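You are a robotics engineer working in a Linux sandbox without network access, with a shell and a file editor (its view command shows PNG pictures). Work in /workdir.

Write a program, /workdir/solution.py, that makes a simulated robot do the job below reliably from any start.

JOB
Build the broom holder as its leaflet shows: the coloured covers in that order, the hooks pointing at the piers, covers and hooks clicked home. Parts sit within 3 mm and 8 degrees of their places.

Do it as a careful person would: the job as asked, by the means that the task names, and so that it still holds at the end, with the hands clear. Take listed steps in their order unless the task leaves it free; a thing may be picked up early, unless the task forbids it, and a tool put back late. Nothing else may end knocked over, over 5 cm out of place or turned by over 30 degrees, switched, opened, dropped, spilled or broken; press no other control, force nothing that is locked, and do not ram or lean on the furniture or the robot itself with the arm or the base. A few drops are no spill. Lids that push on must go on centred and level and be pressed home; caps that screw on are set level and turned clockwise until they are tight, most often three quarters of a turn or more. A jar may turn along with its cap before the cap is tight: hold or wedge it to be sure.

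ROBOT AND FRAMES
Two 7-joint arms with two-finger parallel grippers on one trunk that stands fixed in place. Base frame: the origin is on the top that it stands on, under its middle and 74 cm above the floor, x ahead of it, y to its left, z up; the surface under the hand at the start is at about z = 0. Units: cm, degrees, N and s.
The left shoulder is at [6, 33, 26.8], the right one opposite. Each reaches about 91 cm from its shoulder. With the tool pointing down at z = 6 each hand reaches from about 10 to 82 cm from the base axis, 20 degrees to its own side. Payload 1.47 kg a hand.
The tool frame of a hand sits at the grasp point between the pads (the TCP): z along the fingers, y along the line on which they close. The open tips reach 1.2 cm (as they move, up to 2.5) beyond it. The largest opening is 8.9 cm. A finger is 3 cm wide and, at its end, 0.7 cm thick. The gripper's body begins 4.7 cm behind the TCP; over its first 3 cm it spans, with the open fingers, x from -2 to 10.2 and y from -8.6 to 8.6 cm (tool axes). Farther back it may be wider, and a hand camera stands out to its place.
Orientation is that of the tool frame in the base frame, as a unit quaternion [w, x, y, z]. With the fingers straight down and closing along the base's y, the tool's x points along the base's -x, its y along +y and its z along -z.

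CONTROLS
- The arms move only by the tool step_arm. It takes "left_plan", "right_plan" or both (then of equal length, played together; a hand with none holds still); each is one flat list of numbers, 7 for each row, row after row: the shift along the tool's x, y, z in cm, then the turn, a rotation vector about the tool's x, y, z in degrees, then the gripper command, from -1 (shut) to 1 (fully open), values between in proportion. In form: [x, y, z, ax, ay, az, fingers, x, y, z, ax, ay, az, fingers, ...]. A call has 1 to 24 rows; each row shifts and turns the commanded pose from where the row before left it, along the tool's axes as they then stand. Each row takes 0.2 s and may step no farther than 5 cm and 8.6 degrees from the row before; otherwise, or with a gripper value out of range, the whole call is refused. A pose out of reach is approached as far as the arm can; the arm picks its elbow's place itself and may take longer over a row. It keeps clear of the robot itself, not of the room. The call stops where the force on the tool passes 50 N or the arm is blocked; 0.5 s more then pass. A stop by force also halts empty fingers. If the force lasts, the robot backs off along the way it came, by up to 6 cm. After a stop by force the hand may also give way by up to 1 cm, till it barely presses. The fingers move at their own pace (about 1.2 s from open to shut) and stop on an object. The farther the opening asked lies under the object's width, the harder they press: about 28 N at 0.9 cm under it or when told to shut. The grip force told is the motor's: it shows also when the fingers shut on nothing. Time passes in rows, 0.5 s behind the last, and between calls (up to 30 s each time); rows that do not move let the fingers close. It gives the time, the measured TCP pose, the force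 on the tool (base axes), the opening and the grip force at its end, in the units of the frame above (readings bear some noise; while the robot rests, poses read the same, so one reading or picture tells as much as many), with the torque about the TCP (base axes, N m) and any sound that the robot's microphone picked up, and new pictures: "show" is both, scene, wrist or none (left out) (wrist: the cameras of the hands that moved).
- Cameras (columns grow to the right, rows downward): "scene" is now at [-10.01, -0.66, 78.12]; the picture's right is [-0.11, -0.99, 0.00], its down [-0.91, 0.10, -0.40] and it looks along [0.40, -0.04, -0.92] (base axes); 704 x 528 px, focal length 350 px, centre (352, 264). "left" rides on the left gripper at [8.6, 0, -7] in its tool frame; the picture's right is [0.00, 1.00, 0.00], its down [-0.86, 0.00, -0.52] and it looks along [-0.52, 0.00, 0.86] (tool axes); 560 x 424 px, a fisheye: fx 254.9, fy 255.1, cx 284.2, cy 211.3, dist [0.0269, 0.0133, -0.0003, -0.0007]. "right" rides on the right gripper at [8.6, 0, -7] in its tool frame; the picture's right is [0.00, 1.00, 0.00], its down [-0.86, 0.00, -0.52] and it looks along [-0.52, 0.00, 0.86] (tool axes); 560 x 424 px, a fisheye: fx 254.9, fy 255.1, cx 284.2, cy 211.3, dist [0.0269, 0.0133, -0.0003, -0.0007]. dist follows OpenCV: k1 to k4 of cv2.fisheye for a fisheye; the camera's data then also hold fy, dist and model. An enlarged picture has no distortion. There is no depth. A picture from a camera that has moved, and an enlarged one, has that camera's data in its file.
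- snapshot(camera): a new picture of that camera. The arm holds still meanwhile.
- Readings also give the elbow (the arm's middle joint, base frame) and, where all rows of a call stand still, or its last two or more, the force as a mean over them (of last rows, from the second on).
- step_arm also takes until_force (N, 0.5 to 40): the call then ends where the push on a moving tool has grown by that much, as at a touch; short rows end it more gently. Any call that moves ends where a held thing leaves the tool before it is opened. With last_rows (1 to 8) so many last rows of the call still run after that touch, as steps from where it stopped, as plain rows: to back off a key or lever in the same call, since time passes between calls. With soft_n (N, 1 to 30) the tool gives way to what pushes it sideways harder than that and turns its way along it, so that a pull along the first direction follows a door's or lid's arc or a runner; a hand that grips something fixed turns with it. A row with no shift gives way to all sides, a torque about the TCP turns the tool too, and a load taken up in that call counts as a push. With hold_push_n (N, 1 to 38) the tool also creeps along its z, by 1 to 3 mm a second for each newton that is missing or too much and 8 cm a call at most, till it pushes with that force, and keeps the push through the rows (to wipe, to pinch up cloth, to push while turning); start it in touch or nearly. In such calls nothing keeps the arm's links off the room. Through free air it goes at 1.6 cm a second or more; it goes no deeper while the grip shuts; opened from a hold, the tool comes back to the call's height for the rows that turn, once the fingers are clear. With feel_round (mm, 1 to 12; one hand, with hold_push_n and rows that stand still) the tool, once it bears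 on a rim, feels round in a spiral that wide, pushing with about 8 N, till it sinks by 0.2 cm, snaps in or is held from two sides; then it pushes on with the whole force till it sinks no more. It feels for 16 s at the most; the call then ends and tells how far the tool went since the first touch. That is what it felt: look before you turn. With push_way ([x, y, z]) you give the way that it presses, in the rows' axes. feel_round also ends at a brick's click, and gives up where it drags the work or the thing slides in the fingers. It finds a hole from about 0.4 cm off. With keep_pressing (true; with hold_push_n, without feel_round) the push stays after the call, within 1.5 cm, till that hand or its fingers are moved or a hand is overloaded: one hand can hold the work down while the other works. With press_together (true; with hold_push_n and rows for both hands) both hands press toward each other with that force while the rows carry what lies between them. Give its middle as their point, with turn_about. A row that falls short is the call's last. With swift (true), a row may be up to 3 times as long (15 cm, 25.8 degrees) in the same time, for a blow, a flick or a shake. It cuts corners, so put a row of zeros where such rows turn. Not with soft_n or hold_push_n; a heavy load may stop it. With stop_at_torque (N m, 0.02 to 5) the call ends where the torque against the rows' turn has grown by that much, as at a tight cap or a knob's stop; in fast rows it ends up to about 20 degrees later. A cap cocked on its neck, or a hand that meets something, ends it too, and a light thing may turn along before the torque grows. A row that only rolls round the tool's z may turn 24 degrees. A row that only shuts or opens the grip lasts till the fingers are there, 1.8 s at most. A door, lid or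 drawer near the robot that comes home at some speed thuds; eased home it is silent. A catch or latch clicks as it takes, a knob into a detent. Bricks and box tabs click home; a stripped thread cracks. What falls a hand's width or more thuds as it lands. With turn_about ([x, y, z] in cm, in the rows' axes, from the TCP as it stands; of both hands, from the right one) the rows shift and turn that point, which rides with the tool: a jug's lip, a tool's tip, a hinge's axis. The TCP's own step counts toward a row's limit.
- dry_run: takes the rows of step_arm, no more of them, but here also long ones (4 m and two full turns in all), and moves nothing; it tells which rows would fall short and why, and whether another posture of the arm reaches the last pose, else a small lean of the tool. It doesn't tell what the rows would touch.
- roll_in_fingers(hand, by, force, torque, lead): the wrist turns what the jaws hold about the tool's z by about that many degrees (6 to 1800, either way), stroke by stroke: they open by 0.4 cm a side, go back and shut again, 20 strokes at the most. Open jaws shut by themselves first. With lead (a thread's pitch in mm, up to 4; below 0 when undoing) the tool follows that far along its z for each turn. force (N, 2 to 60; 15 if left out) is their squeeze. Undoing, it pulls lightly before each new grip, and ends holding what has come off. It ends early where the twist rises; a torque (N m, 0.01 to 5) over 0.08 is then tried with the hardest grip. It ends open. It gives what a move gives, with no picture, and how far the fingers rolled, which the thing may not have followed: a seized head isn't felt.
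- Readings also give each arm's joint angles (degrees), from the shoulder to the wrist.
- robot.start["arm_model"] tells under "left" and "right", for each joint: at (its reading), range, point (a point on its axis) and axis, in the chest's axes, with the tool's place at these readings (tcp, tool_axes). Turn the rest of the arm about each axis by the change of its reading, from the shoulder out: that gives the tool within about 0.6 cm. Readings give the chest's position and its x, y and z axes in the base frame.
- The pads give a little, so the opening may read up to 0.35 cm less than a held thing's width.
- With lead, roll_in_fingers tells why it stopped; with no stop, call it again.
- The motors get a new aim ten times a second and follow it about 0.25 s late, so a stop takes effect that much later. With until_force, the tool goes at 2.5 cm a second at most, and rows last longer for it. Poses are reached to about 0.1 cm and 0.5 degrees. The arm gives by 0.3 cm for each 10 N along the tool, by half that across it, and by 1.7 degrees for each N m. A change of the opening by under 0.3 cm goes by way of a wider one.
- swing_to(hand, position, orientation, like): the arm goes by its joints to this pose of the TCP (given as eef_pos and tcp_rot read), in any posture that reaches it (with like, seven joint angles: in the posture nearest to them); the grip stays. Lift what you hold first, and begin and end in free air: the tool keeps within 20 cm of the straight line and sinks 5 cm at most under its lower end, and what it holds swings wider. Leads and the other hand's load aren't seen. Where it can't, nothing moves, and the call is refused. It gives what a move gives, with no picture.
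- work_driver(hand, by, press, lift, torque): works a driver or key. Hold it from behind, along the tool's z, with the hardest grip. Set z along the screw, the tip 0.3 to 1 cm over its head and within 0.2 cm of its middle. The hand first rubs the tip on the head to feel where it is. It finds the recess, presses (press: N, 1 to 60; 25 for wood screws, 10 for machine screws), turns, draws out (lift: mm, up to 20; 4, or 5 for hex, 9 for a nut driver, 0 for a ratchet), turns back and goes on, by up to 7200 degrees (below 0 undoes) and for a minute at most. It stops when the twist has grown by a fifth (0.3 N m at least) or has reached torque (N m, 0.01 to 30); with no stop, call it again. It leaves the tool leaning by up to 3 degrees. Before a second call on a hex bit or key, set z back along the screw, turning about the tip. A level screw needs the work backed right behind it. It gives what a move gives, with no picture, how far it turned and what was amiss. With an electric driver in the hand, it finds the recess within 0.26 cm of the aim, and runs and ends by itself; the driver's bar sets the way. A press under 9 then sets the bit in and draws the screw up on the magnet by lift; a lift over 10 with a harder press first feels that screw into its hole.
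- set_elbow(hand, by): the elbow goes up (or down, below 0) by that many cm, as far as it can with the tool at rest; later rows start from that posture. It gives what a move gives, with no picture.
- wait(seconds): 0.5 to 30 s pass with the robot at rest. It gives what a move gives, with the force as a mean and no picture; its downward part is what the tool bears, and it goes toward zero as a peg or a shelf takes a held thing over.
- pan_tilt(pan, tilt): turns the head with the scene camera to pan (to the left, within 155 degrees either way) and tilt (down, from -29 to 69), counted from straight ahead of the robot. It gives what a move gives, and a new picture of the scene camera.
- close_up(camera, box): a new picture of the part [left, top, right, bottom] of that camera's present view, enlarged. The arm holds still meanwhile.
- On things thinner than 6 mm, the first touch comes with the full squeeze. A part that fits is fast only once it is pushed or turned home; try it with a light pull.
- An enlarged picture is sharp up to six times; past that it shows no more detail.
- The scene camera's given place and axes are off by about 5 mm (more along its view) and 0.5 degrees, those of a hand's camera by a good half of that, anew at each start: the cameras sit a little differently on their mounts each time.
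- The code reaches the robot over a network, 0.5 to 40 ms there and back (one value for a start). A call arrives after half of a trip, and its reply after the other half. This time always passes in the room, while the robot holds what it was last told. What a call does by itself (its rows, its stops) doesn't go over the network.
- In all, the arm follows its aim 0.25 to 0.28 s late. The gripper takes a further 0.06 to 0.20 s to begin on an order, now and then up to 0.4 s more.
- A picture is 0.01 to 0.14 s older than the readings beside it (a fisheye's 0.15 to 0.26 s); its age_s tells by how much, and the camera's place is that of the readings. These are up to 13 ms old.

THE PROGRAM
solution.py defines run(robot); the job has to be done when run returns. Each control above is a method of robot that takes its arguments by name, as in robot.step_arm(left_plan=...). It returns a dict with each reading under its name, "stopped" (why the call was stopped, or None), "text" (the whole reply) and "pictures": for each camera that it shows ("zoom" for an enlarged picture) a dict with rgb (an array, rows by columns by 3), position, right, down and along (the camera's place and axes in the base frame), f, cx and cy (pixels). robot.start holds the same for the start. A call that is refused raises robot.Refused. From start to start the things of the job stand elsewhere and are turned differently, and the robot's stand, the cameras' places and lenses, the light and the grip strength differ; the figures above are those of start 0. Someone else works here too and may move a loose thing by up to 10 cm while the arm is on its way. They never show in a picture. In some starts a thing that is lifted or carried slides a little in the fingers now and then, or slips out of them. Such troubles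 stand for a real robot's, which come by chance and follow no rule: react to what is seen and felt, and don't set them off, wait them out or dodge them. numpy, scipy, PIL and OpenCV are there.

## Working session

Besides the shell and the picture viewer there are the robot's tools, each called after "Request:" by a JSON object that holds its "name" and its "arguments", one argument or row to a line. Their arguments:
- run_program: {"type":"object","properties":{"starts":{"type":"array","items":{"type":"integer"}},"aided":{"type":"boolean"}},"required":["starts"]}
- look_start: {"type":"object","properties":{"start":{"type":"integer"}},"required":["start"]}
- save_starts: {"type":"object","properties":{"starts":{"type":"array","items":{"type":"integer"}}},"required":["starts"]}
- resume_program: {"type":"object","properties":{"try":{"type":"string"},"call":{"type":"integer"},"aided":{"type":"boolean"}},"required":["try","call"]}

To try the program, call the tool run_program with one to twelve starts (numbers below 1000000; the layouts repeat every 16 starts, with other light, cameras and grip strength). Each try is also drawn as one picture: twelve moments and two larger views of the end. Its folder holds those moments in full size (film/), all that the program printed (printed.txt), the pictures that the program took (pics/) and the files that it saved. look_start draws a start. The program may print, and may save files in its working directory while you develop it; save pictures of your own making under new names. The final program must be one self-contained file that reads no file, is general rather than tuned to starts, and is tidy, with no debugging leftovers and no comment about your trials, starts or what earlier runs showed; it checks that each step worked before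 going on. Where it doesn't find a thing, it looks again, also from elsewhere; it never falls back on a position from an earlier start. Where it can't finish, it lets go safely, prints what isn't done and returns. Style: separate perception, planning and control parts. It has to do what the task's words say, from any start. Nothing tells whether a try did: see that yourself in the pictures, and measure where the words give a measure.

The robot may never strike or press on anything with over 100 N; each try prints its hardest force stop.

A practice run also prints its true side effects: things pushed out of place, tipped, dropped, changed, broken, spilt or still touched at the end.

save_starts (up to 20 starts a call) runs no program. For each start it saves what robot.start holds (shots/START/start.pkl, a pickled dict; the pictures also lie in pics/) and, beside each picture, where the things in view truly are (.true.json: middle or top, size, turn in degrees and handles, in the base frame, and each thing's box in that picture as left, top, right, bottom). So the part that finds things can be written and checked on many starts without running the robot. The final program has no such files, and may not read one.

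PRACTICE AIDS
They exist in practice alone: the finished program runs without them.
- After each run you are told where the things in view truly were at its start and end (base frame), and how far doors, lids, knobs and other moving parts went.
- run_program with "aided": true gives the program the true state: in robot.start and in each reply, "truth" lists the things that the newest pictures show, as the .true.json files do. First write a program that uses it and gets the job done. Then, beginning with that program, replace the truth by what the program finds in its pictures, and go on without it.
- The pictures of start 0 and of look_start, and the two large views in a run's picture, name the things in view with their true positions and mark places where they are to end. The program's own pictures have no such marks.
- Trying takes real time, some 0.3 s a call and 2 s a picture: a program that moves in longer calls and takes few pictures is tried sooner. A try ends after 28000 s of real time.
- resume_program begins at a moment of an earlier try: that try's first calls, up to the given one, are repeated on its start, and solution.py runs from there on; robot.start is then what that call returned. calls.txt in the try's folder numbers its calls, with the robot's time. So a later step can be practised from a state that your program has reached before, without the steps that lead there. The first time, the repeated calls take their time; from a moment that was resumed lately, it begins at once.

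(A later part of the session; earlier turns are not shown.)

```bash
cd /workdir && cat src/f_arms.py src/g_grasps.py
```

```text
# --------------------------------------------------------------------------
# Planning 1: arm postures and collision-free routes
# --------------------------------------------------------------------------

class Obstacles:
    """The table top and some solids on it."""

    def __init__(self, solids):
        self.solids = list(solids)
        self.boxes = [(solid.corners.min(0), solid.corners.max(0)) for solid in self.solids]

    def clearance(self, points, most, table=True):
        """The free distance round each point, told up to the given most."""
        flat = points.reshape(-1, 3)
        free = np.minimum(flat[:, 2], most) if table else np.full(len(flat), float(most))
        lowest, highest = flat.min(0) - most, flat.max(0) + most
        for solid, (low, high) in zip(self.solids, self.boxes):
            if (low < highest).all() and (high > lowest).all():
                near = np.flatnonzero(((flat > low - most) & (flat < high + most)).all(1))
                if len(near):
                    free[near] = np.minimum(free[near], solid.clearance(flat[near]))
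        return free.reshape(points.shape[:-1])

    def least(self, poses, points, most, table=True):
        """For each pose, the least clearance of these points that ride on it."""
        world = points @ poses[:, :3, :3].transpose(0, 2, 1) + poses[:, None, :3, 3]
        return self.clearance(world, most, table).min(1)


class Arm:
    """Kinematics of one arm, worked for many postures at once."""

    LEVER = 25.0
    WRIST_RADIUS = 4.6

    def __init__(self, start, name):
        model, chest = start['arm_model'][name], frame(*start['chest axes'], start['chest position'])
        self.rest, self.limits = np.array(model['at']), np.array(model['range'])
        self.points = carry(chest, model['point'])
        self.axes = unit(np.array(model['axis']) @ chest[:3, :3].T)
        self.tool = chest @ frame(*model['tool_axes'], model['tcp'])
        self.foot = self.points[0] * [1, 1, 0]
        x, y, _ = self.foot
        self.column = [drum(6.5, 0, 1.4, x, y, corners=16), drum(4.9, 0, 32, x, y, corners=16)]
        self.seeds = np.array([[swivel, -20, -swivel, 120, twist, bend, roll] for roll in (-120, 0, 120)
                               for swivel, twist, bend in ((0, 0, 75), (35, 70, 75), (-35, -70, 75), (0, 150, -40))], float)

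    def forward(self, postures):
        """Each joint's point and axis, and the tool's pose."""
        n = len(postures)
        R, t = np.tile(np.eye(3), (n, 1, 1)), np.zeros((n, 3))
        points, axes = np.empty((n, 7, 3)), np.empty((n, 7, 3))
        angles = np.radians(postures - self.rest)[:, :, None, None]
        for i, (point, axis) in enumerate(zip(self.points, self.axes)):
            points[:, i], axes[:, i] = R @ point + t, R @ axis
            K = np.cross(np.eye(3), axis)
            R = R @ (np.eye(3) + np.sin(angles[:, i]) * K + (1 - np.cos(angles[:, i])) * (K @ K))
            t = points[:, i] - R @ point
        moved = np.tile(np.eye(4), (n, 1, 1))
        moved[:, :3, :3], moved[:, :3, 3] = R, t
        return points, axes, moved @ self.tool

    def solve(self, poses, postures, steps=14, tidy=0.0):
        """Postures near the given ones that reach the poses, and whether they do.

        With tidy, the spare freedom is used to straighten the elbow and to leave the joints' ends.
        """
        q = np.array(postures, float)
        low, high = self.limits[:, 0] + 3, self.limits[:, 1] - 3
        for step in range(steps):
            points, axes, tools = self.forward(q)
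            spin = poses[..., :3, :3] @ tools[:, :3, :3].transpose(0, 2, 1)
            sine = 0.5 * (spin - spin.transpose(0, 2, 1))[:, [2, 0, 1], [1, 2, 0]]
            angle = np.arctan2(np.linalg.norm(sine, axis=1), 0.5 * (np.trace(spin, axis1=1, axis2=2) - 1))
            error = np.hstack([poses[..., :3, 3] - tools[:, :3, 3], self.LEVER * angle[:, None] * unit(sine + 1e-12)])
            J = np.concatenate([np.cross(axes, tools[:, None, :3, 3] - points), self.LEVER * axes], 2)
            back = J @ np.linalg.inv(J.transpose(0, 2, 1) @ J + 1.5 * np.eye(6))
            change = np.degrees(back @ error[..., None])
            if tidy and step < steps - 6:
                wish = -tidy * q * [0, 0, 1, 0, 0.3, 0, 0] + np.clip(q, low + 18, high - 18) - q
                change += wish[..., None] - back @ (J.transpose(0, 2, 1) @ wish[..., None])
            change = change[..., 0]
            q = np.clip(q + change / np.maximum(1, np.abs(change).max(1, keepdims=True) / 30), low, high)
        return q, np.linalg.norm(error, axis=1) < 0.08

    def link_centres(self, postures):
        """Centres of spheres that cover the elbow, the forearm and the wrist, and the tool's pose."""
        points, axes, tools = self.forward(postures)
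        elbow, wrist = points[:, 3], points[:, 4]
        forearm = axes[:, 4] * np.sign(((elbow - wrist) * axes[:, 4]).sum(1))[:, None]
        behind = [tools[:, :3, 3] - back * tools[:, :3, 2] for back in (17.0, 21.0, 25.0)]
        centres = [elbow] + [wrist + t * forearm for t in (32, 24, 16, 8, 0)] + behind
        return np.stack(centres, 1), tools

    def link_clearance(self, postures, obstacles, most=4.0):
        centres, _ = self.link_centres(postures)
        return obstacles.clearance(centres, most + self.WRIST_RADIUS).min(1) - self.WRIST_RADIUS

    def strain(self, postures):
        """How awkward each posture is."""
        slack = np.minimum(postures - self.limits[:, 0], self.limits[:, 1] - postures)
        near_end = (np.maximum(0, 1 - slack / 18) ** 2).sum(1)
        stretched = np.maximum(0, 1 - (postures[:, 3] - self.limits[3, 0]) / 40)
        return np.abs(postures) @ [0.002, 0, 0.01, 0, 0.004, 0, 0.001] + 2 * near_end + stretched

    def reach(self, paths, now, obstacles):
        """For each list of tool poses: the best postures that follow it (or None), and their cost."""
        paths = np.array(paths)
        seeds = np.tile(np.vstack([now, self.seeds]), (len(paths), 1, 1))
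        wrists = paths[:, 0, :3, 3] - 25 * paths[:, 0, :3, 2] - self.foot
        seeds[:, 1:, 0] += np.sign(self.axes[0, 2]) * heading(wrists.T)[:, None]
        owner = np.repeat(np.arange(len(paths)), seeds.shape[1])
        q, good = self.solve(paths[owner, 0], seeds.reshape(-1, 7), steps=30, tidy=0.3)
        owner, postures = owner[good], q[good][:, None]
        for k in range(1, paths.shape[1]):
            if len(owner):
                q, good = self.solve(paths[owner, k], postures[:, -1], steps=10)
                good &= np.abs(q - postures[:, -1]).max(1) < 45
                owner, postures = owner[good], np.concatenate([postures, q[:, None]], 1)[good]
        best, costs = [None] * len(paths), np.full(len(paths), np.inf)
        if len(owner):
            flat = postures.reshape(-1, 7)
            free = self.link_clearance(flat, obstacles).reshape(len(owner), -1).min(1)
            cost = self.strain(flat).reshape(len(owner), -1).max(1) + 0.5 * (4 - free)
            cost += 0.002 * np.abs(postures[:, -1] - now).max(1) + np.where(free < 2.0, np.inf, 0)
            for k in np.argsort(-cost):
                if np.isfinite(cost[k]):
                    best[owner[k]], costs[owner[k]] = postures[k], cost[k]
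        return best, costs

    def clearance(self, postures, obstacles, riders, most=4.0):
        """The least clearance of the links and of the points that ride on the tool."""
        tools = self.forward(postures)[2]
        return np.minimum(self.link_clearance(postures, obstacles, most), obstacles.least(tools, riders, most))

    def clear_between(self, a, b, obstacles, riders):
        """Whether the joints may go straight from a to b: with 1.5 cm to spare, or nearly as much as at the ends."""
        share = np.linspace(0, 1, int(np.abs(b - a).max() / 3) + 6)[:, None]
        postures = a + share * (b - a)
        free = self.clearance(postures, obstacles, riders)
        tcp = self.forward(postures)[2][:, :3, 3]
        need = [free[end] - 0.3 + 0.15 * np.linalg.norm(tcp - tcp[end], axis=1) for end in (0, -1)]
        return (free >= np.minimum(1.5, np.minimum(*need))).all()

    def above(self, posture):
        """Postures like this one with the tool drawn up into free air."""
        tool = self.forward(posture[None])[2][0]
        outward = (tool[:3, 3] - self.foot) * [1, 1, 0]
        radius = np.linalg.norm(outward)
        moves = [unit(outward) * (np.clip(radius, 26, far) - radius) + Z * max(height - tool[2, 3], 3)
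                 for height, far in ((19, 58), (27, 42))]
        q, good = self.solve(np.array([shift(*move) @ tool for move in moves]), [posture] * len(moves))
        return list(q[good])

    @staticmethod
    def hub(swivel, roll):
        """A posture with the hand drawn in, high above the table."""
        return np.array([swivel, -25, 0, 125, 0, 80, roll], float)

    def routes(self, a, b, obstacles, riders):
        """Lists of postures that lead from a to b clear of the obstacles, the simplest first."""
        known = {}

        def clear(p, q):
            key = (p.tobytes(), q.tobytes())
            if key not in known:
                known[key] = self.clear_between(p, q, obstacles, riders)
            return known[key]

        if clear(a, b):
            yield [b]
        ups, downs = ([[]] + [[q] for q in self.above(end)] for end in (a, b))
        hubs = [[]] + [[self.hub(swivel, (a[6] + b[6]) / 2)] for swivel in ((a[0] + b[0]) / 2, 0, -45)]
        for hub, up, down in itertools.product(hubs, ups, downs):
            way = [a] + up + hub + down + [b]
            if len(way) > 2 and all(clear(p, q) for p, q in zip(way, way[1:])):
                yield way[1:]

    def legs(self, a, b):
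        """The way from a to b, cut into legs on which the tool keeps near a straight line."""
        tcp = self.forward(np.array([a, (a + b) / 2, b]))[2][:, :3, 3]
        bow = tcp[1] - (tcp[0] + tcp[2]) / 2
        if np.linalg.norm(bow) < 12 and tcp[1, 2] > min(tcp[0, 2], tcp[2, 2]) - 3:
            return [b]
        return self.legs(a, (a + b) / 2) + self.legs((a + b) / 2, b)


# --------------------------------------------------------------------------
# Planning 2: where to look from, how to grip, and where to put things down
# --------------------------------------------------------------------------

CRUISE = 9.8  # the hands and their loads travel above this height
CLUTTER = block((-30, 90), (-120, 120), (0, 7.3))


def facing_down(camera_heading, lean=0.0):
    """The tool's axes with the camera on that side of it; a lean tips the camera's side up."""
    return turn(Z, camera_heading) @ turn(Y, -lean) @ turn(X, 180)


def camera_at(hand, point, axes):
    """The tool pose with these axes that puts the camera at a point."""
    return shift(*(point - (axes @ hand.camera.mount)[:3, 3])) @ axes


def airspace(world):
    return Obstacles(world.tall_things() + [CLUTTER])


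def in_reach(hand, paths, costs, world, batch=8):
    """Yield (cost, path, postures) for those paths of tool poses that the arm can follow, cheap ones first."""
    order = [k for k in np.argsort(costs) if np.isfinite(costs[k])]
    tall, ready = Obstacles(world.tall_things() + [CLUTTER.at(shift(0, 0, -5))]), []
    for first in range(0, len(order), batch):
        chosen = order[first:first + batch]
        for k, postures, strain in zip(chosen, *hand.arm.reach([paths[k] for k in chosen], hand.posture, tall)):
            if postures is not None:
                heapq.heappush(ready, (costs[k] + strain, k, postures))
        while ready and (first + batch >= len(order) or ready[0][0] < costs[order[first + batch]] + 0.7):
            cost, k, postures = heapq.heappop(ready)
            yield cost, paths[k], postures


def look_poses(hand, world, point, distance, taken, without=None):
    """Yield tool poses and postures that show a point from another side than the views taken."""
    axes = np.array([facing_down(h, lean) for lean in (-15, 0, 15, 30, 45, 60) for h in range(0, 360, 15)])
    sight = (axes @ hand.camera.mount)[:, :3, :3] @ unit(np.array([0, -0.12, 1]))
    poses = np.array([camera_at(hand, point - distance * ray, T) for ray, T in zip(sight, axes)])
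    slant = np.degrees(np.arccos(-sight[:, 2]))
    costs = ((slant - 33) / 30) ** 2 + 0.004 * np.array([gap(T, hand.tool)[1] for T in poses])
    for view in taken:
        apart = np.degrees(np.arccos(np.clip(sight @ unit(point - view.camera[:3, 3]), -1, 1)))
        costs += 4 * np.maximum(0, 1 - apart / 60) ** 2
    costs += 0.5 * sum(solid.meets(point, -sight, distance) for solid in world.solids(without))
    for solid, aside in itertools.product(world.tall_things(), ring(2.0, 0, corners=4)):
        costs += 1.0 * solid.meets(point + aside, -sight, distance)
    costs += 0.5 * np.maximum(0, hand.arm.foot[0] - poses[:, 0, 3])
    costs[airspace(world).least(poses, hand.riders(), 3.0) < 2.0] = np.inf
    for _, (pose,), (posture,) in in_reach(hand, poses[:, None], costs, world):
        yield pose, posture


def thickness(solids, xs, zs):
    """For a grid in x and z, the least and the greatest y of the solids (nan where there is none)."""
    cells = np.stack(np.meshgrid(xs, [0.0], zs, [1.0], indexing='ij'), -1)[:, 0, :, 0]
    low, high = np.full((2, len(xs), len(zs)), np.nan)
    for solid in solids:
        slope = np.where(np.abs(solid.planes[:, 1]) < 1e-6, 1e-6, solid.planes[:, 1])
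        y = -(cells @ solid.planes.T) / slope
        first, last = y[..., slope < 0].max(-1), y[..., slope > 0].min(-1)
        low = np.fmin(low, np.where(first < last, first, np.nan))
        high = np.fmax(high, np.where(first < last, last, np.nan))
    return low, high


@dataclass(eq=False)
class Grip:
    """The tool's pose in a part's frame, the width held, and how poor the hold is."""

    pose: np.ndarray
    width: float
    cost: float


def grips_along(shape, axes):
    """All grips with the tool in these axes, the firmest first."""
    solids = placed(shape.solids, inverse(axes))
    corners = carry(inverse(axes), shape.corners)
    (x0, _, z0), (x1, _, z1) = corners.min(0), corners.max(0)
    xs, zs = np.arange(x0 + 0.03, x1, 0.08), np.arange(z0 + 0.03, z1, 0.08)
    low, high = thickness(solids, xs, zs)
    x, z = np.meshgrid(xs, zs, indexing='ij')
    sides = np.arange(-2.7, 2.8, 0.3) + carry(inverse(axes), shape.middle)[0]
    grips = []
    for side, tip in itertools.product(sides, np.arange(z0 + 0.3, min(z0 + 3.0, z1 + 0.9), 0.12)):
        beyond = np.where(np.isnan(low), np.inf, np.maximum(np.abs(x - side) - 1.5, z - tip))
        if (beyond < -0.08).sum() < 4:
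            continue
        left, right = low[beyond < 0.15].min(), high[beyond < 0.15].max()
        pinched = (beyond < -0.08) & (low < left + 0.04) & (high > right - 0.04)
        if pinched.sum() < 4 or right - left < 0.6:
            continue
        across, along, width = x[pinched], z[pinched], round(right - left, 1)
        cost = (0.25 / np.hypot(across.std(), along.std()) + 0.06 / (along.std() + 0.02)
                + 0.2 * abs(across.mean() - side) + 0.15 * max(0, tip - z0 - 2.1) + 0.02 * width)
        grips.append(Grip(axes @ shift(side, (left + right) / 2, tip - finger_tip(width)), width, cost))
    return sorted(grips, key=lambda grip: grip.cost)


@functools.lru_cache(maxsize=None)
def grip_families(kind):
    """Lists of grips, one list for each way in which the tool may stand to the part."""
    angles = range(-90, 90, 15) if len(kind.symmetries) > 1 else range(-180, 180, 15)
    families = []
    for closing, angle in itertools.product(kind.pinches, angles):
        along = X if closing[2] else -Z
        families.append(grips_along(kind.shape, frame(np.cross(closing, along), closing, along, (0, 0, 0)) @ turn(Y, angle)))
    return [family for family in families if family]


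def tilt_of(poses):
    return np.degrees(np.arccos(np.clip(-poses[..., 2, 2], -1, 1)))


class Site:
    """A place to fetch a part from or to bring it to: the part's possible poses there, and what is round it."""

    SLACK = 0.8  # the least by which the fingers open wider than the part

    def __init__(self, world, part, poses, costs=0.0, steepest=66.0, fussiness=0.5, leeways=(0.1, 0.3, 1.0)):
        self.world, self.shape, self.poses = world, part.kind.shape, np.reshape(poses, (-1, 4, 4))
        self.costs, self.steepest, self.fussiness = costs + np.zeros(len(poses)), steepest, fussiness
        self.leeways = leeways  # by how much the fingers' margin may be cut, step by step, once the part is held
        self.obstacles, self.cloths = Obstacles(world.solids(part)), Obstacles(world.cloths)
        self.tall = Obstacles(world.tall_things())

    def leaning(self, grip):
        """For each of the part's poses, what the tool's tilt costs with this grip."""
        tools = self.poses @ grip
        level = np.abs(tools[:, 2, 1]) < 0.7
        return np.where(level & (tilt_of(tools) <= self.steepest), self.costs + self.fussiness * (tilt_of(tools) / 45) ** 2, np.inf)

    def least_lean(self, family):
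        return self.leaning(family[0].pose).min(initial=np.inf)

    def crowding(self, grip, width, leeway=0.0):
        """For each of the part's poses, what tilt and lack of room for the fingers cost with this grip."""
        costs, tools = self.leaning(grip), self.poses @ grip
        wide, shut = finger_points(round(width + self.SLACK, 1)), finger_points(width)
        for points in (wide[::9], np.vstack([wide, shut])):
            open_ = np.flatnonzero(np.isfinite(costs))
            if len(open_):
                costs[open_[self.obstacles.least(tools[open_], points, 0.2) < 0.1 - leeway]] = np.inf
        open_ = np.flatnonzero(np.isfinite(costs))
        if len(open_):
            costs[open_] += 1.2 * (0.6 - self.obstacles.least(shift(0, 0, 0.5) @ tools[open_], wide, 0.6))
            costs[open_] += 0.4 * (self.cloths.least(tools[open_], wide, 0.2, table=False) < 0)
        return costs

    def path(self, pose, grip, width):
        """The tool's poses: drawn back from the part, at it, and with the part lifted clear."""
        tool = pose @ grip
        tips = carry(tool, finger_points(width))[:, 2].min()
        lowest = min(tips, carry(pose, self.shape.corners)[:, 2].min())
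        back = max((CRUISE - tips) / -tool[2, 2], 4.0)
        return np.array([tool @ shift(0, 0, -back), tool, shift(0, 0, CRUISE - lowest) @ tool])

    def ways(self, hand, grip, width, leeway=0.0):
        """Yield (cost, path, postures) for the ways in which a hand can visit the site with this grip."""
        costs = self.crowding(grip, width, leeway)
        paths = [self.path(pose, grip, width) if np.isfinite(cost) else None for pose, cost in zip(self.poses, costs)]
        wide = finger_points(round(width + self.SLACK, 1))
        for k in np.flatnonzero(np.isfinite(costs)):
            back, at, up = paths[k]
            swept = np.array([nudge(at, share * difference(end, at)) for end in (back, up) for share in (0, 0.08, 0.2, 0.4, 0.7, 1)])
            body = self.obstacles.least(swept, PALM_POINTS, 2.0).min()
            free = self.tall.least(swept, np.vstack([wide[::4], PALM_POINTS]), 4.0, table=False).min()
            if min(body - 0.5, free - 1.3, self.obstacles.least(swept, wide, 0.2).min() - 0.08) < -leeway:
                costs[k] = np.inf
            costs[k] += 0.3 * (2 - body) + 0.8 * (4 - free) + 0.002 * gap(at, hand.tool)[1]
        yield from in_reach(hand, paths, costs, self.world)

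    def opening(self, tool, width):
        """How wide the fingers may open there."""
        options = [round(width + slack, 1) for slack in (1.8, 1.3, self.SLACK)]
        free = [self.obstacles.least((shift(0, 0, 0.4) @ tool)[None], finger_points(wide), 0.35)[0] for wide in options]
        return options[np.argmax(np.array(free) >= free[-1] - 0.02)]


def best_grip(family, source, target):
    """The grip of a family that suits both sites best, and its cost."""
    best, least = None, np.inf
    floor = source.least_lean(family) + target.least_lean(family)
    for grip in family:
        if grip.cost + floor > least - 0.03:
            break
        cost = grip.cost + source.crowding(grip.pose, grip.width).min()
        if cost < least:
            cost += target.crowding(grip.pose, grip.width).min()
        if cost < least:
            best, least = grip, cost
    return best, least


def plan_picks(hands, kind, source, target):
    """Yield (hand, grip, path, postures) for picks after which the same hand can visit the target, best first.

    The first of the hands is preferred.
    """
    queue, count = [], itertools.count()
    for family in grip_families(kind):
        bound = family[0].cost + source.least_lean(family) + target.least_lean(family)
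        if np.isfinite(bound):
            heapq.heappush(queue, (bound, next(count), 'family', family))
    while queue:
        _, _, stage, item = heapq.heappop(queue)
        if stage == 'family':
            grip, cost = best_grip(item, source, target)
            for rank, hand in enumerate(hands if grip else ()):
                heapq.heappush(queue, (cost + 0.8 * rank, next(count), 'grip', (hand, grip, 0.8 * rank)))
        elif stage == 'grip':
            hand, grip, extra = item
            picks = list(itertools.islice(source.ways(hand, grip.pose, grip.width), 2))
            for placing, _, _ in itertools.islice(target.ways(hand, grip.pose, grip.width), 1 if picks else 0):
                for picking, path, postures in picks:
                    cost = grip.cost + picking + placing + extra - 1.5
                    heapq.heappush(queue, (cost, next(count), 'pick', (hand, grip, path, postures)))
        else:
            yield item


def free_spots(world, hands, part, most):
    """Points on the table or in a tray with room round them and in easy reach, the best first, with their costs."""
    cells = np.mgrid[12:54:1.5, -63:64:1.5, :1].reshape(3, -1).T
    solids = world.solids(part) + world.cloths
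    room, headroom = (Obstacles(solid for solid in solids if solid.corners[:, 2].max() > z).clearance(cells + z * Z, most, False)
                      for z, most in ((0.7, 6.0), (2.8, 16.0)))
    radius = np.array([np.linalg.norm(cells - hand.arm.foot, axis=1) for hand in hands])
    costs = 0.03 * np.abs(radius - 40).min(0) + 0.012 * np.linalg.norm(cells - part.middle * [1, 1, 0], axis=1)
    costs += 0.15 * (6 - room) + 0.05 * (16 - headroom) + np.where(room < 3.3, np.inf, 0)
    spots = []
    while len(spots) < most and np.isfinite(costs.min()):
        cell = cells[costs.argmin()]
        spots.append((cell + world.floor(cell) * Z, costs.min()))
        costs[np.linalg.norm(cells - cell, axis=1) < 9] = np.inf
    return spots


def resting_site(world, hands, part, rests):
    """The site of the poses in which a part may be put down where there is room."""
    kind, poses, costs = part.kind, [], []
    for (spot, toll), (rest, cost) in itertools.product(free_spots(world, hands, part, 6), rests):
        corners = carry(rest, kind.shape.corners)
        lying = shift(*-carry(rest, kind.shape.middle)[:2], -corners[:, 2].min()) @ rest
        outward = min((spot - hand.arm.foot for hand in hands), key=np.linalg.norm)
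        for yaw, symmetry in itertools.product(range(0, 360, 30), kind.symmetries[::max(len(kind.symmetries) // 4, 1)]):
            poses.append(shift(*spot) @ turn(Z, yaw) @ lying @ symmetry)
            costs.append(cost + toll + 0.6 * abs(unit(outward) @ poses[-1][:3, 2]))
    return Site(world, part, poses, np.array(costs) - min(costs, default=0))


def lying_site(world, part):
    return Site(world, part, part.pose @ part.kind.symmetries)


def seat_site(world, part):
    """The site of all the empty seats that suit a part."""
    poses = [world.rail @ seat @ part.kind.symmetries for seat in world.seats_for(part.kind, part.colour)]
    return Site(world, part, np.concatenate(poses), steepest=50.0, fussiness=1.0, leeways=(0.1, 0.3))


def leads_on(world, hands, part):
    """Whether a part that lay in this pose could be taken to its seat, or at least be stood up."""
    targets = [seat_site(world, part)]
    if abs(part.pose[2, 2]) < 0.9:
        targets.append(resting_site(world, hands, part, part.kind.rests[:1]))
    return any(next(plan_picks(hands, part.kind, lying_site(world, part), target), None) for target in targets)


def pressing_ways(world, hand, part):
    """Yield (cost, path, postures) for setting the shut finger tips just above a fitted part."""
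    top = world.rail @ part.pose @ shift(0, 0, part.kind.shape.corners[:, 2].max() + 0.4)
    tools = [shift(*top[:3, 3]) @ facing_down(h, lean) @ shift(0, 0, -finger_tip(0)) for h in range(0, 360, 30) for lean in (0, -15)]
    paths = [[shift(0, 0, CRUISE + 1 - top[2, 3]) @ tool, tool] for tool in tools]
    yield from in_reach(hand, paths, [0.03 * tilt_of(tool) + 0.004 * gap(tool, hand.tool)[1] for tool in tools], world)
```

```bash
cd /workdir && cat src/h_control.py src/i_scout.py
```

```text
# --------------------------------------------------------------------------
# Control: the two hands
# --------------------------------------------------------------------------

class Setback(Exception):
    """A step did not work out; the robot is at rest and may try again."""


class NoWay(Setback):
    """No way was found to where a hand had to go."""


class Slip(Setback):
    """A part left the fingers; its pose tells where it is likely to have landed."""

    def __init__(self, part):
        super().__init__(f'the {part.name} slipped out of the fingers')
        self.part = part


class Link:
    """The connection to the robot: keeps the newest readings and counts the clicks heard."""

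    def __init__(self, robot):
        self.robot, self.readings = robot, dict(robot.start)
        self.clicks = 0  # the parts that snapped home, less those that popped out again

    def call(self, control, **arguments):
        reply = getattr(self.robot, control)(**arguments)
        self.readings.update(reply)
        for line in reply['text'].lower().splitlines():
            if line.startswith('heard'):
                self.clicks += line.count('snap') - line.count('pop')
        return reply


class Hand:
    """One arm with its gripper and camera."""

    FULL_WIDTH = 8.9

    def __init__(self, link, name):
        self.link, self.name = link, name
        start = link.robot.start
        self.arm = Arm(start, name)
        self.side = np.sign(self.arm.foot[1])
        picture = start['pictures'].get(name) or link.call('snapshot', camera=name)['pictures'][name]
        self.camera = HandCamera(picture, self.tool)
        self.aim, self.opening = self.tool, self.FULL_WIDTH
        self.load, self.held_width = None, 0.0  # the part that is held, with its pose in the tool's frame
        self.trail = []  # the poses and postures from which the hand has travelled on
        self.at_rest = True

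    def reading(self, what):
        return self.link.readings[f'{self.name}_{what}']

    @property
    def tool(self):
        w, x, y, z = self.reading('tcp_rot')
        return frame(*Rotation.from_quat([x, y, z, w]).as_matrix().T, self.reading('eef_pos'))

    @property
    def posture(self):
        return np.array(self.reading('joint angles'), float)

    @property
    def width(self):
        return round(float(np.clip(self.reading('grip_width'), 0, self.FULL_WIDTH)), 1)

    def riders(self):
        """Points on everything that moves with the tool."""
        held = [solid.corners for solid in self.load.solids] if self.load else []
        return np.vstack([finger_points(self.width), PALM_POINTS] + held)

    def rest(self):
        if not self.at_rest:
            self.link.call('wait', seconds=0.8)
            self.at_rest = True

    def check_load(self):
        """Raise a slip if the fingers no longer hold their part."""
        if self.load and self.width < self.held_width - 0.15:
            self.rest()
            self.held_width = self.width
            if self.width < 0.4:
                part, self.load, self.aim = self.load, None, self.tool
                fall = max(carry(self.tool, part.middle)[2] - 2.5, 0)
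                raise Slip(Part(part.kind, shift(0, 0, -fall) @ self.tool @ part.pose, part.colour))

    def move(self, control, **arguments):
        """Make a call that moves the hand; tells why it was stopped, if so."""
        stopped = self.link.call(control, **arguments)['stopped']
        self.at_rest = False
        self.check_load()
        return stopped

    def plan(self, steps):
        """The argument that gives these steps (shift and turn in tool axes) as rows."""
        command = 2 * self.opening / self.FULL_WIDTH - 1
        return {f'{self.name}_plan': [float(value) for step in steps for value in (*step, command)]}

    def set_opening(self, width):
        width = float(np.clip(width, 0, self.FULL_WIDTH))
        if width != self.opening:
            self.opening = width
            self.move('step_arm', **self.plan([np.zeros(6)]))

    def glide(self, goal, pace=2.0, **options):
        """Move straight to a pose at this pace (cm a row); tells why it stopped short, if so."""
        start, (distance, angle) = self.aim, gap(goal, self.aim)
        count = int(np.ceil(max(distance / pace, angle / 6, 1)))
        move, steps = difference(goal, start), []
        for k in range(count):
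            axes = nudge(start, move * k / count)[:3, :3]
            steps.append(np.concatenate([move[:3] @ axes, move[3:] @ axes]) / count)
        for first in range(0, count, 24):
            stopped = self.move('step_arm', **self.plan(steps[first:first + 24]), **options)
            if stopped:
                share = (self.tool[:3, 3] - start[:3, 3]) @ move[:3] / max(distance, 1e-3) ** 2
                self.aim = nudge(start, move * share)
                return stopped
        self.aim = goal
        return None

    def can_glide(self, goals):
        """Whether the robot itself finds straight moves through these poses in reach."""
        steps = [(difference(b, a).reshape(2, 3) @ a[:3, :3]).ravel() for a, b in zip([self.aim, *goals], goals)]
        return 'fall short' not in self.link.call('dry_run', **self.plan(steps))['text']

    def swing(self, goal, posture=None):
        """Go by the joints, which is the most exact way; tells whether the hand got there."""
        x, y, z, w = Rotation.from_matrix(goal[:3, :3]).as_quat()
        like = self.posture if posture is None else posture
        try:
            stopped = self.move('swing_to', hand=self.name, position=goal[:3, 3].tolist(),
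                                orientation=[float(w), float(x), float(y), float(z)], like=like.tolist())
        except self.link.robot.Refused:
            return False
        arrived = not stopped and gap(self.tool, goal)[0] < 1.0
        self.aim = goal if arrived else self.tool
        return arrived

    def follow(self, legs, goal):
        """Swing through some postures, the last of them to the goal; a long leg that is refused is halved."""
        while legs:
            tool, posture = self.tool, self.posture
            if self.swing(self.arm.forward(legs[0][None])[2][0] if legs[1:] else goal, legs[0]):
                self.trail.append((tool, posture))
                legs = legs[1:]
            elif np.abs(self.posture - posture).max() < 1 and np.abs(legs[0] - posture).max() > 45:
                legs = [(posture + legs[0]) / 2] + legs
            else:
                return False
        return True

    def travel(self, goal, posture, obstacles):
        """Go to a pose in a posture, round the obstacles; tells whether the hand got there."""
        start = self.posture
        for route in itertools.islice(self.arm.routes(start, posture, obstacles, self.riders()), 6):
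            if self.follow([leg for a, b in zip([start] + route, route) for leg in self.arm.legs(a, b)], goal):
                return True
            if np.abs(self.posture - start).max() > 2:
                return False
        return False

    def retreat(self, obstacles):
        """If the arm is hemmed in, go back the way it came till it is free; tells whether it moved."""
        moved = False
        while self.trail and not next(self.arm.routes(self.posture, self.arm.hub(0, 0), obstacles, self.riders()), None):
            moved |= self.swing(*self.trail.pop())
        return moved

    def view(self, point=None, radius=None):
        """A whole picture, in which the load is only a screen, or an enlarged one of this radius round a point."""
        self.rest()
        screens = finger_solids(self.width) + PALM[:1]
        if point is None:
            picture = self.link.call('snapshot', camera=self.name)['pictures'][self.name]
            screens += self.load.solids if self.load else []
        else:
            local = carry(inverse(self.tool @ self.camera.mount), point)
            half = np.clip(self.camera.lens.f[0] * np.arctan(radius / np.linalg.norm(local)), 47, 170)
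            middle = np.clip(self.camera.lens.project(local), half, self.camera.size - half)
            box = np.concatenate([middle - half, middle + half]).tolist()
            picture = self.link.call('close_up', camera=self.name, box=box)['pictures']['zoom']
        self.check_load()
        return View(picture, self.tool, self.camera, placed(screens, self.tool))


# --------------------------------------------------------------------------
# Control 2: getting about and looking
# --------------------------------------------------------------------------

class Scout:
    """Moves the hands through free air, one at a time, and keeps the knowledge of the table up to date."""

    # Camera place, heading and lean of the left hand's wide views; the right hand's are their mirror image.
    SURVEY = ((22, 47, 32, 140, 13), (38, 52, 33, 60, 13), (42, 32, 33, 0, 13),
              (42, 8, 35, -15, 25), (22, 24, 32, -140, 13), (22, 3, 33, -160, 13))
    ASIDE = ((0, 0, 0), (-2, 4, -3), (1, -4, -4), (-4, 0, 2))

    def __init__(self, robot):
        self.link = Link(robot)
        self.hands = [Hand(self.link, name) for name in ('left', 'right')]
        self.world = World(HEAD_STAND + [solid for hand in self.hands for solid in hand.arm.column])
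        self.busy, self.calibrated, self.surveys = list(self.hands), False, 0

    # ---- getting about

    def rise(self, hand, pace=2.0):
        """Lift the hand straight up to its travelling height."""
        lowest = carry(hand.tool, hand.riders())[:, 2].min()
        if lowest < CRUISE - 1.5:
            hand.glide(shift(0, 0, CRUISE - lowest) @ hand.aim, pace)

    def go(self, hand, goal, posture=None):
        """Bring a hand to a pose in free air, with the other hand out of its way; tells whether it got there."""
        for other in [other for other in self.busy if other is not hand]:
            self.park(other)
        self.busy = [hand]
        return self.fly(hand, goal, posture)

    def fly(self, hand, goal, posture=None):
        self.rise(hand)
        if posture is None:
            posture = next((q for _, _, (q,) in in_reach(hand, [[goal]], [0.0], self.world)), None)
        air = airspace(self.world)
        return posture is not None and (hand.travel(goal, posture, air) or hand.retreat(air) and hand.travel(goal, posture, air))

    def park(self, hand):
        for x, y in ((14, 72), (22, 68), (30, 62)):
            if self.fly(hand, shift(x, hand.side * y, 30) @ facing_down(hand.side * 80)):
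                break
        self.busy = [other for other in self.busy if other is not hand]

    def look(self, hand, point, radius, count, distance=20.0, taken=(), without=None):
        """Views of a point from several sides: enlarged to a radius round it, or whole if that is None."""
        views = []
        for _ in range(count):
            for pose, posture in itertools.islice(look_poses(hand, self.world, point, distance, [*taken, *views], without), 6):
                if self.go(hand, pose, posture):
                    views.append(hand.view(point, radius) if radius else hand.view())
                    break
        return views

    def nearest_first(self, point):
        """The hands, with the one first that is better placed for a point."""
        return sorted(self.hands, key=lambda hand: np.linalg.norm(point - hand.arm.foot) - 25 * (hand in self.busy))

    # ---- finding things

    def wide_views(self, hand):
        """Whole pictures of the hand's side of the table, from other places at each survey."""
        views, aside = [], self.ASIDE[(self.surveys - 1) % len(self.ASIDE)]
        for x, y, z, camera_heading, lean in self.SURVEY:
            place = np.array([x, hand.side * y, z]) + aside
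            if self.go(hand, camera_at(hand, place, facing_down(hand.side * camera_heading, lean))):
                views.append(hand.view())
        return views

    def rail_views(self, hand):
        """Enlarged views of the rail from all sides."""
        views = []
        for x in (0, -8, 8, 0):
            views += self.look(hand, carry(self.world.rail, (x, 0, PLATE_Z)), 14, 1, 26.0, views)
        return views

    def first_survey(self):
        """Find the leaflet, the rail and the trays, and fit the cameras to them; gives the wide views."""
        world, taken = self.world, {hand: self.wide_views(hand) for hand in self.hands}
        wide = [view for views in taken.values() for view in views]
        learn_table_hue(wide)
        world.leaflet = seen(find_leaflet(TopView(wide, world.fixtures)), 'leaflet')
        top = TopView(wide, world.tall_things())
        world.rail = seen(find_rail(top), 'rail')
        for hand in self.hands[::-1]:
            taken[hand] += self.rail_views(hand)
            starts = [align_rail([view], world.rail, 2.0)[:1] for view in taken[hand]]
            (world.rail,), share = calibrate(taken[hand], [RAIL], [world.rail], starts)
            if share < 0.55:
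                raise Setback('the rail does not match its pictures')
        trays = seen(find_trays(top), 'trays')
        for views in taken.values():
            (world.rail, *trays), _ = calibrate(views, [RAIL, *TRAYS], [world.rail, *trays])
        self.calibrated = True
        return wide

    def survey(self):
        """Look over the whole table with both hands, and find everything anew."""
        world = self.world
        self.surveys += 1
        views = [view for hand in self.hands for view in self.wide_views(hand)] if self.calibrated else self.first_survey()
        world.leaflet = fit_shape(views, LEAFLET, world.leaflet, level_doubt(1, 0.05, 2), (0.8, 0.4, 0.2))[0]
        world.order = world.order or seen(read_leaflet(views, world.leaflet), 'order of the covers')
        top = TopView(views, world.tall_things())
        world.rail, share = align_rail(views, world.rail, 1.0, world.on_rail())
        if share < 0.45:
            world.rail = seen(find_rail(top), 'rail')
        world.trays = seen(find_trays(top), 'trays')
        world.take_stock(top)
        self.complete_stock(top)

    def complete_stock(self, top):
        """Look closely at the places where the parts may be that are still lacking."""
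        world = self.world
        for material in MATERIALS:
            for spot in world.hiding_places(top, material) if world.sought(material) else ():
                if world.sought(material) and not any(solid.clearance(spot) < 1.8 for solid in world.lying()):
                    self.inspect(spot, material)

    def inspect(self, point, material):
        """Look at a spot from all sides, and note the lacking parts of this material that lie there."""
        world, views = self.world, []
        for hand in self.nearest_first(point):
            if len(views) < 3:
                views += self.look(hand, point, 5.5, 4 - len(views), taken=views)
        if len(views) > 1 and world.sought(material):
            for kind, T in find_parts(views, world.sought(material), MATERIALS[material][0], point, world.near(point, 10)):
                world.add(Part(kind, T, material * (kind is COVERS)))
                if not world.sought(material):
                    break

    def sight_rail(self, hand):
        """Measure where the rail is now; gives the move by which it was off."""
        world = self.world
        rail, share = align_rail([hand.view()], world.rail, 0.8, world.on_rail())
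        if share < 0.45:
            views = self.look(hand, world.rail[:3, 3], None, 3, 30.0)
            world.rail = seen(find_rail(TopView(views, world.tall_things())), 'rail')
            raise Setback('the rail was not where it had been')
        move, world.rail = rail @ inverse(world.rail), rail
        return move

    def begin(self):
        """Draw both hands up and back, away from the leaflet."""
        for hand in self.hands:
            x, y, z = hand.tool[:3, 3]
            hand.glide(shift(min(38 - x, 0), 0, max(29 - z, 0)) @ hand.aim, 4.0)


def seen(finding, name):
    if finding is None:
        raise Setback(f'the {name} could not be made out')
    return finding
```

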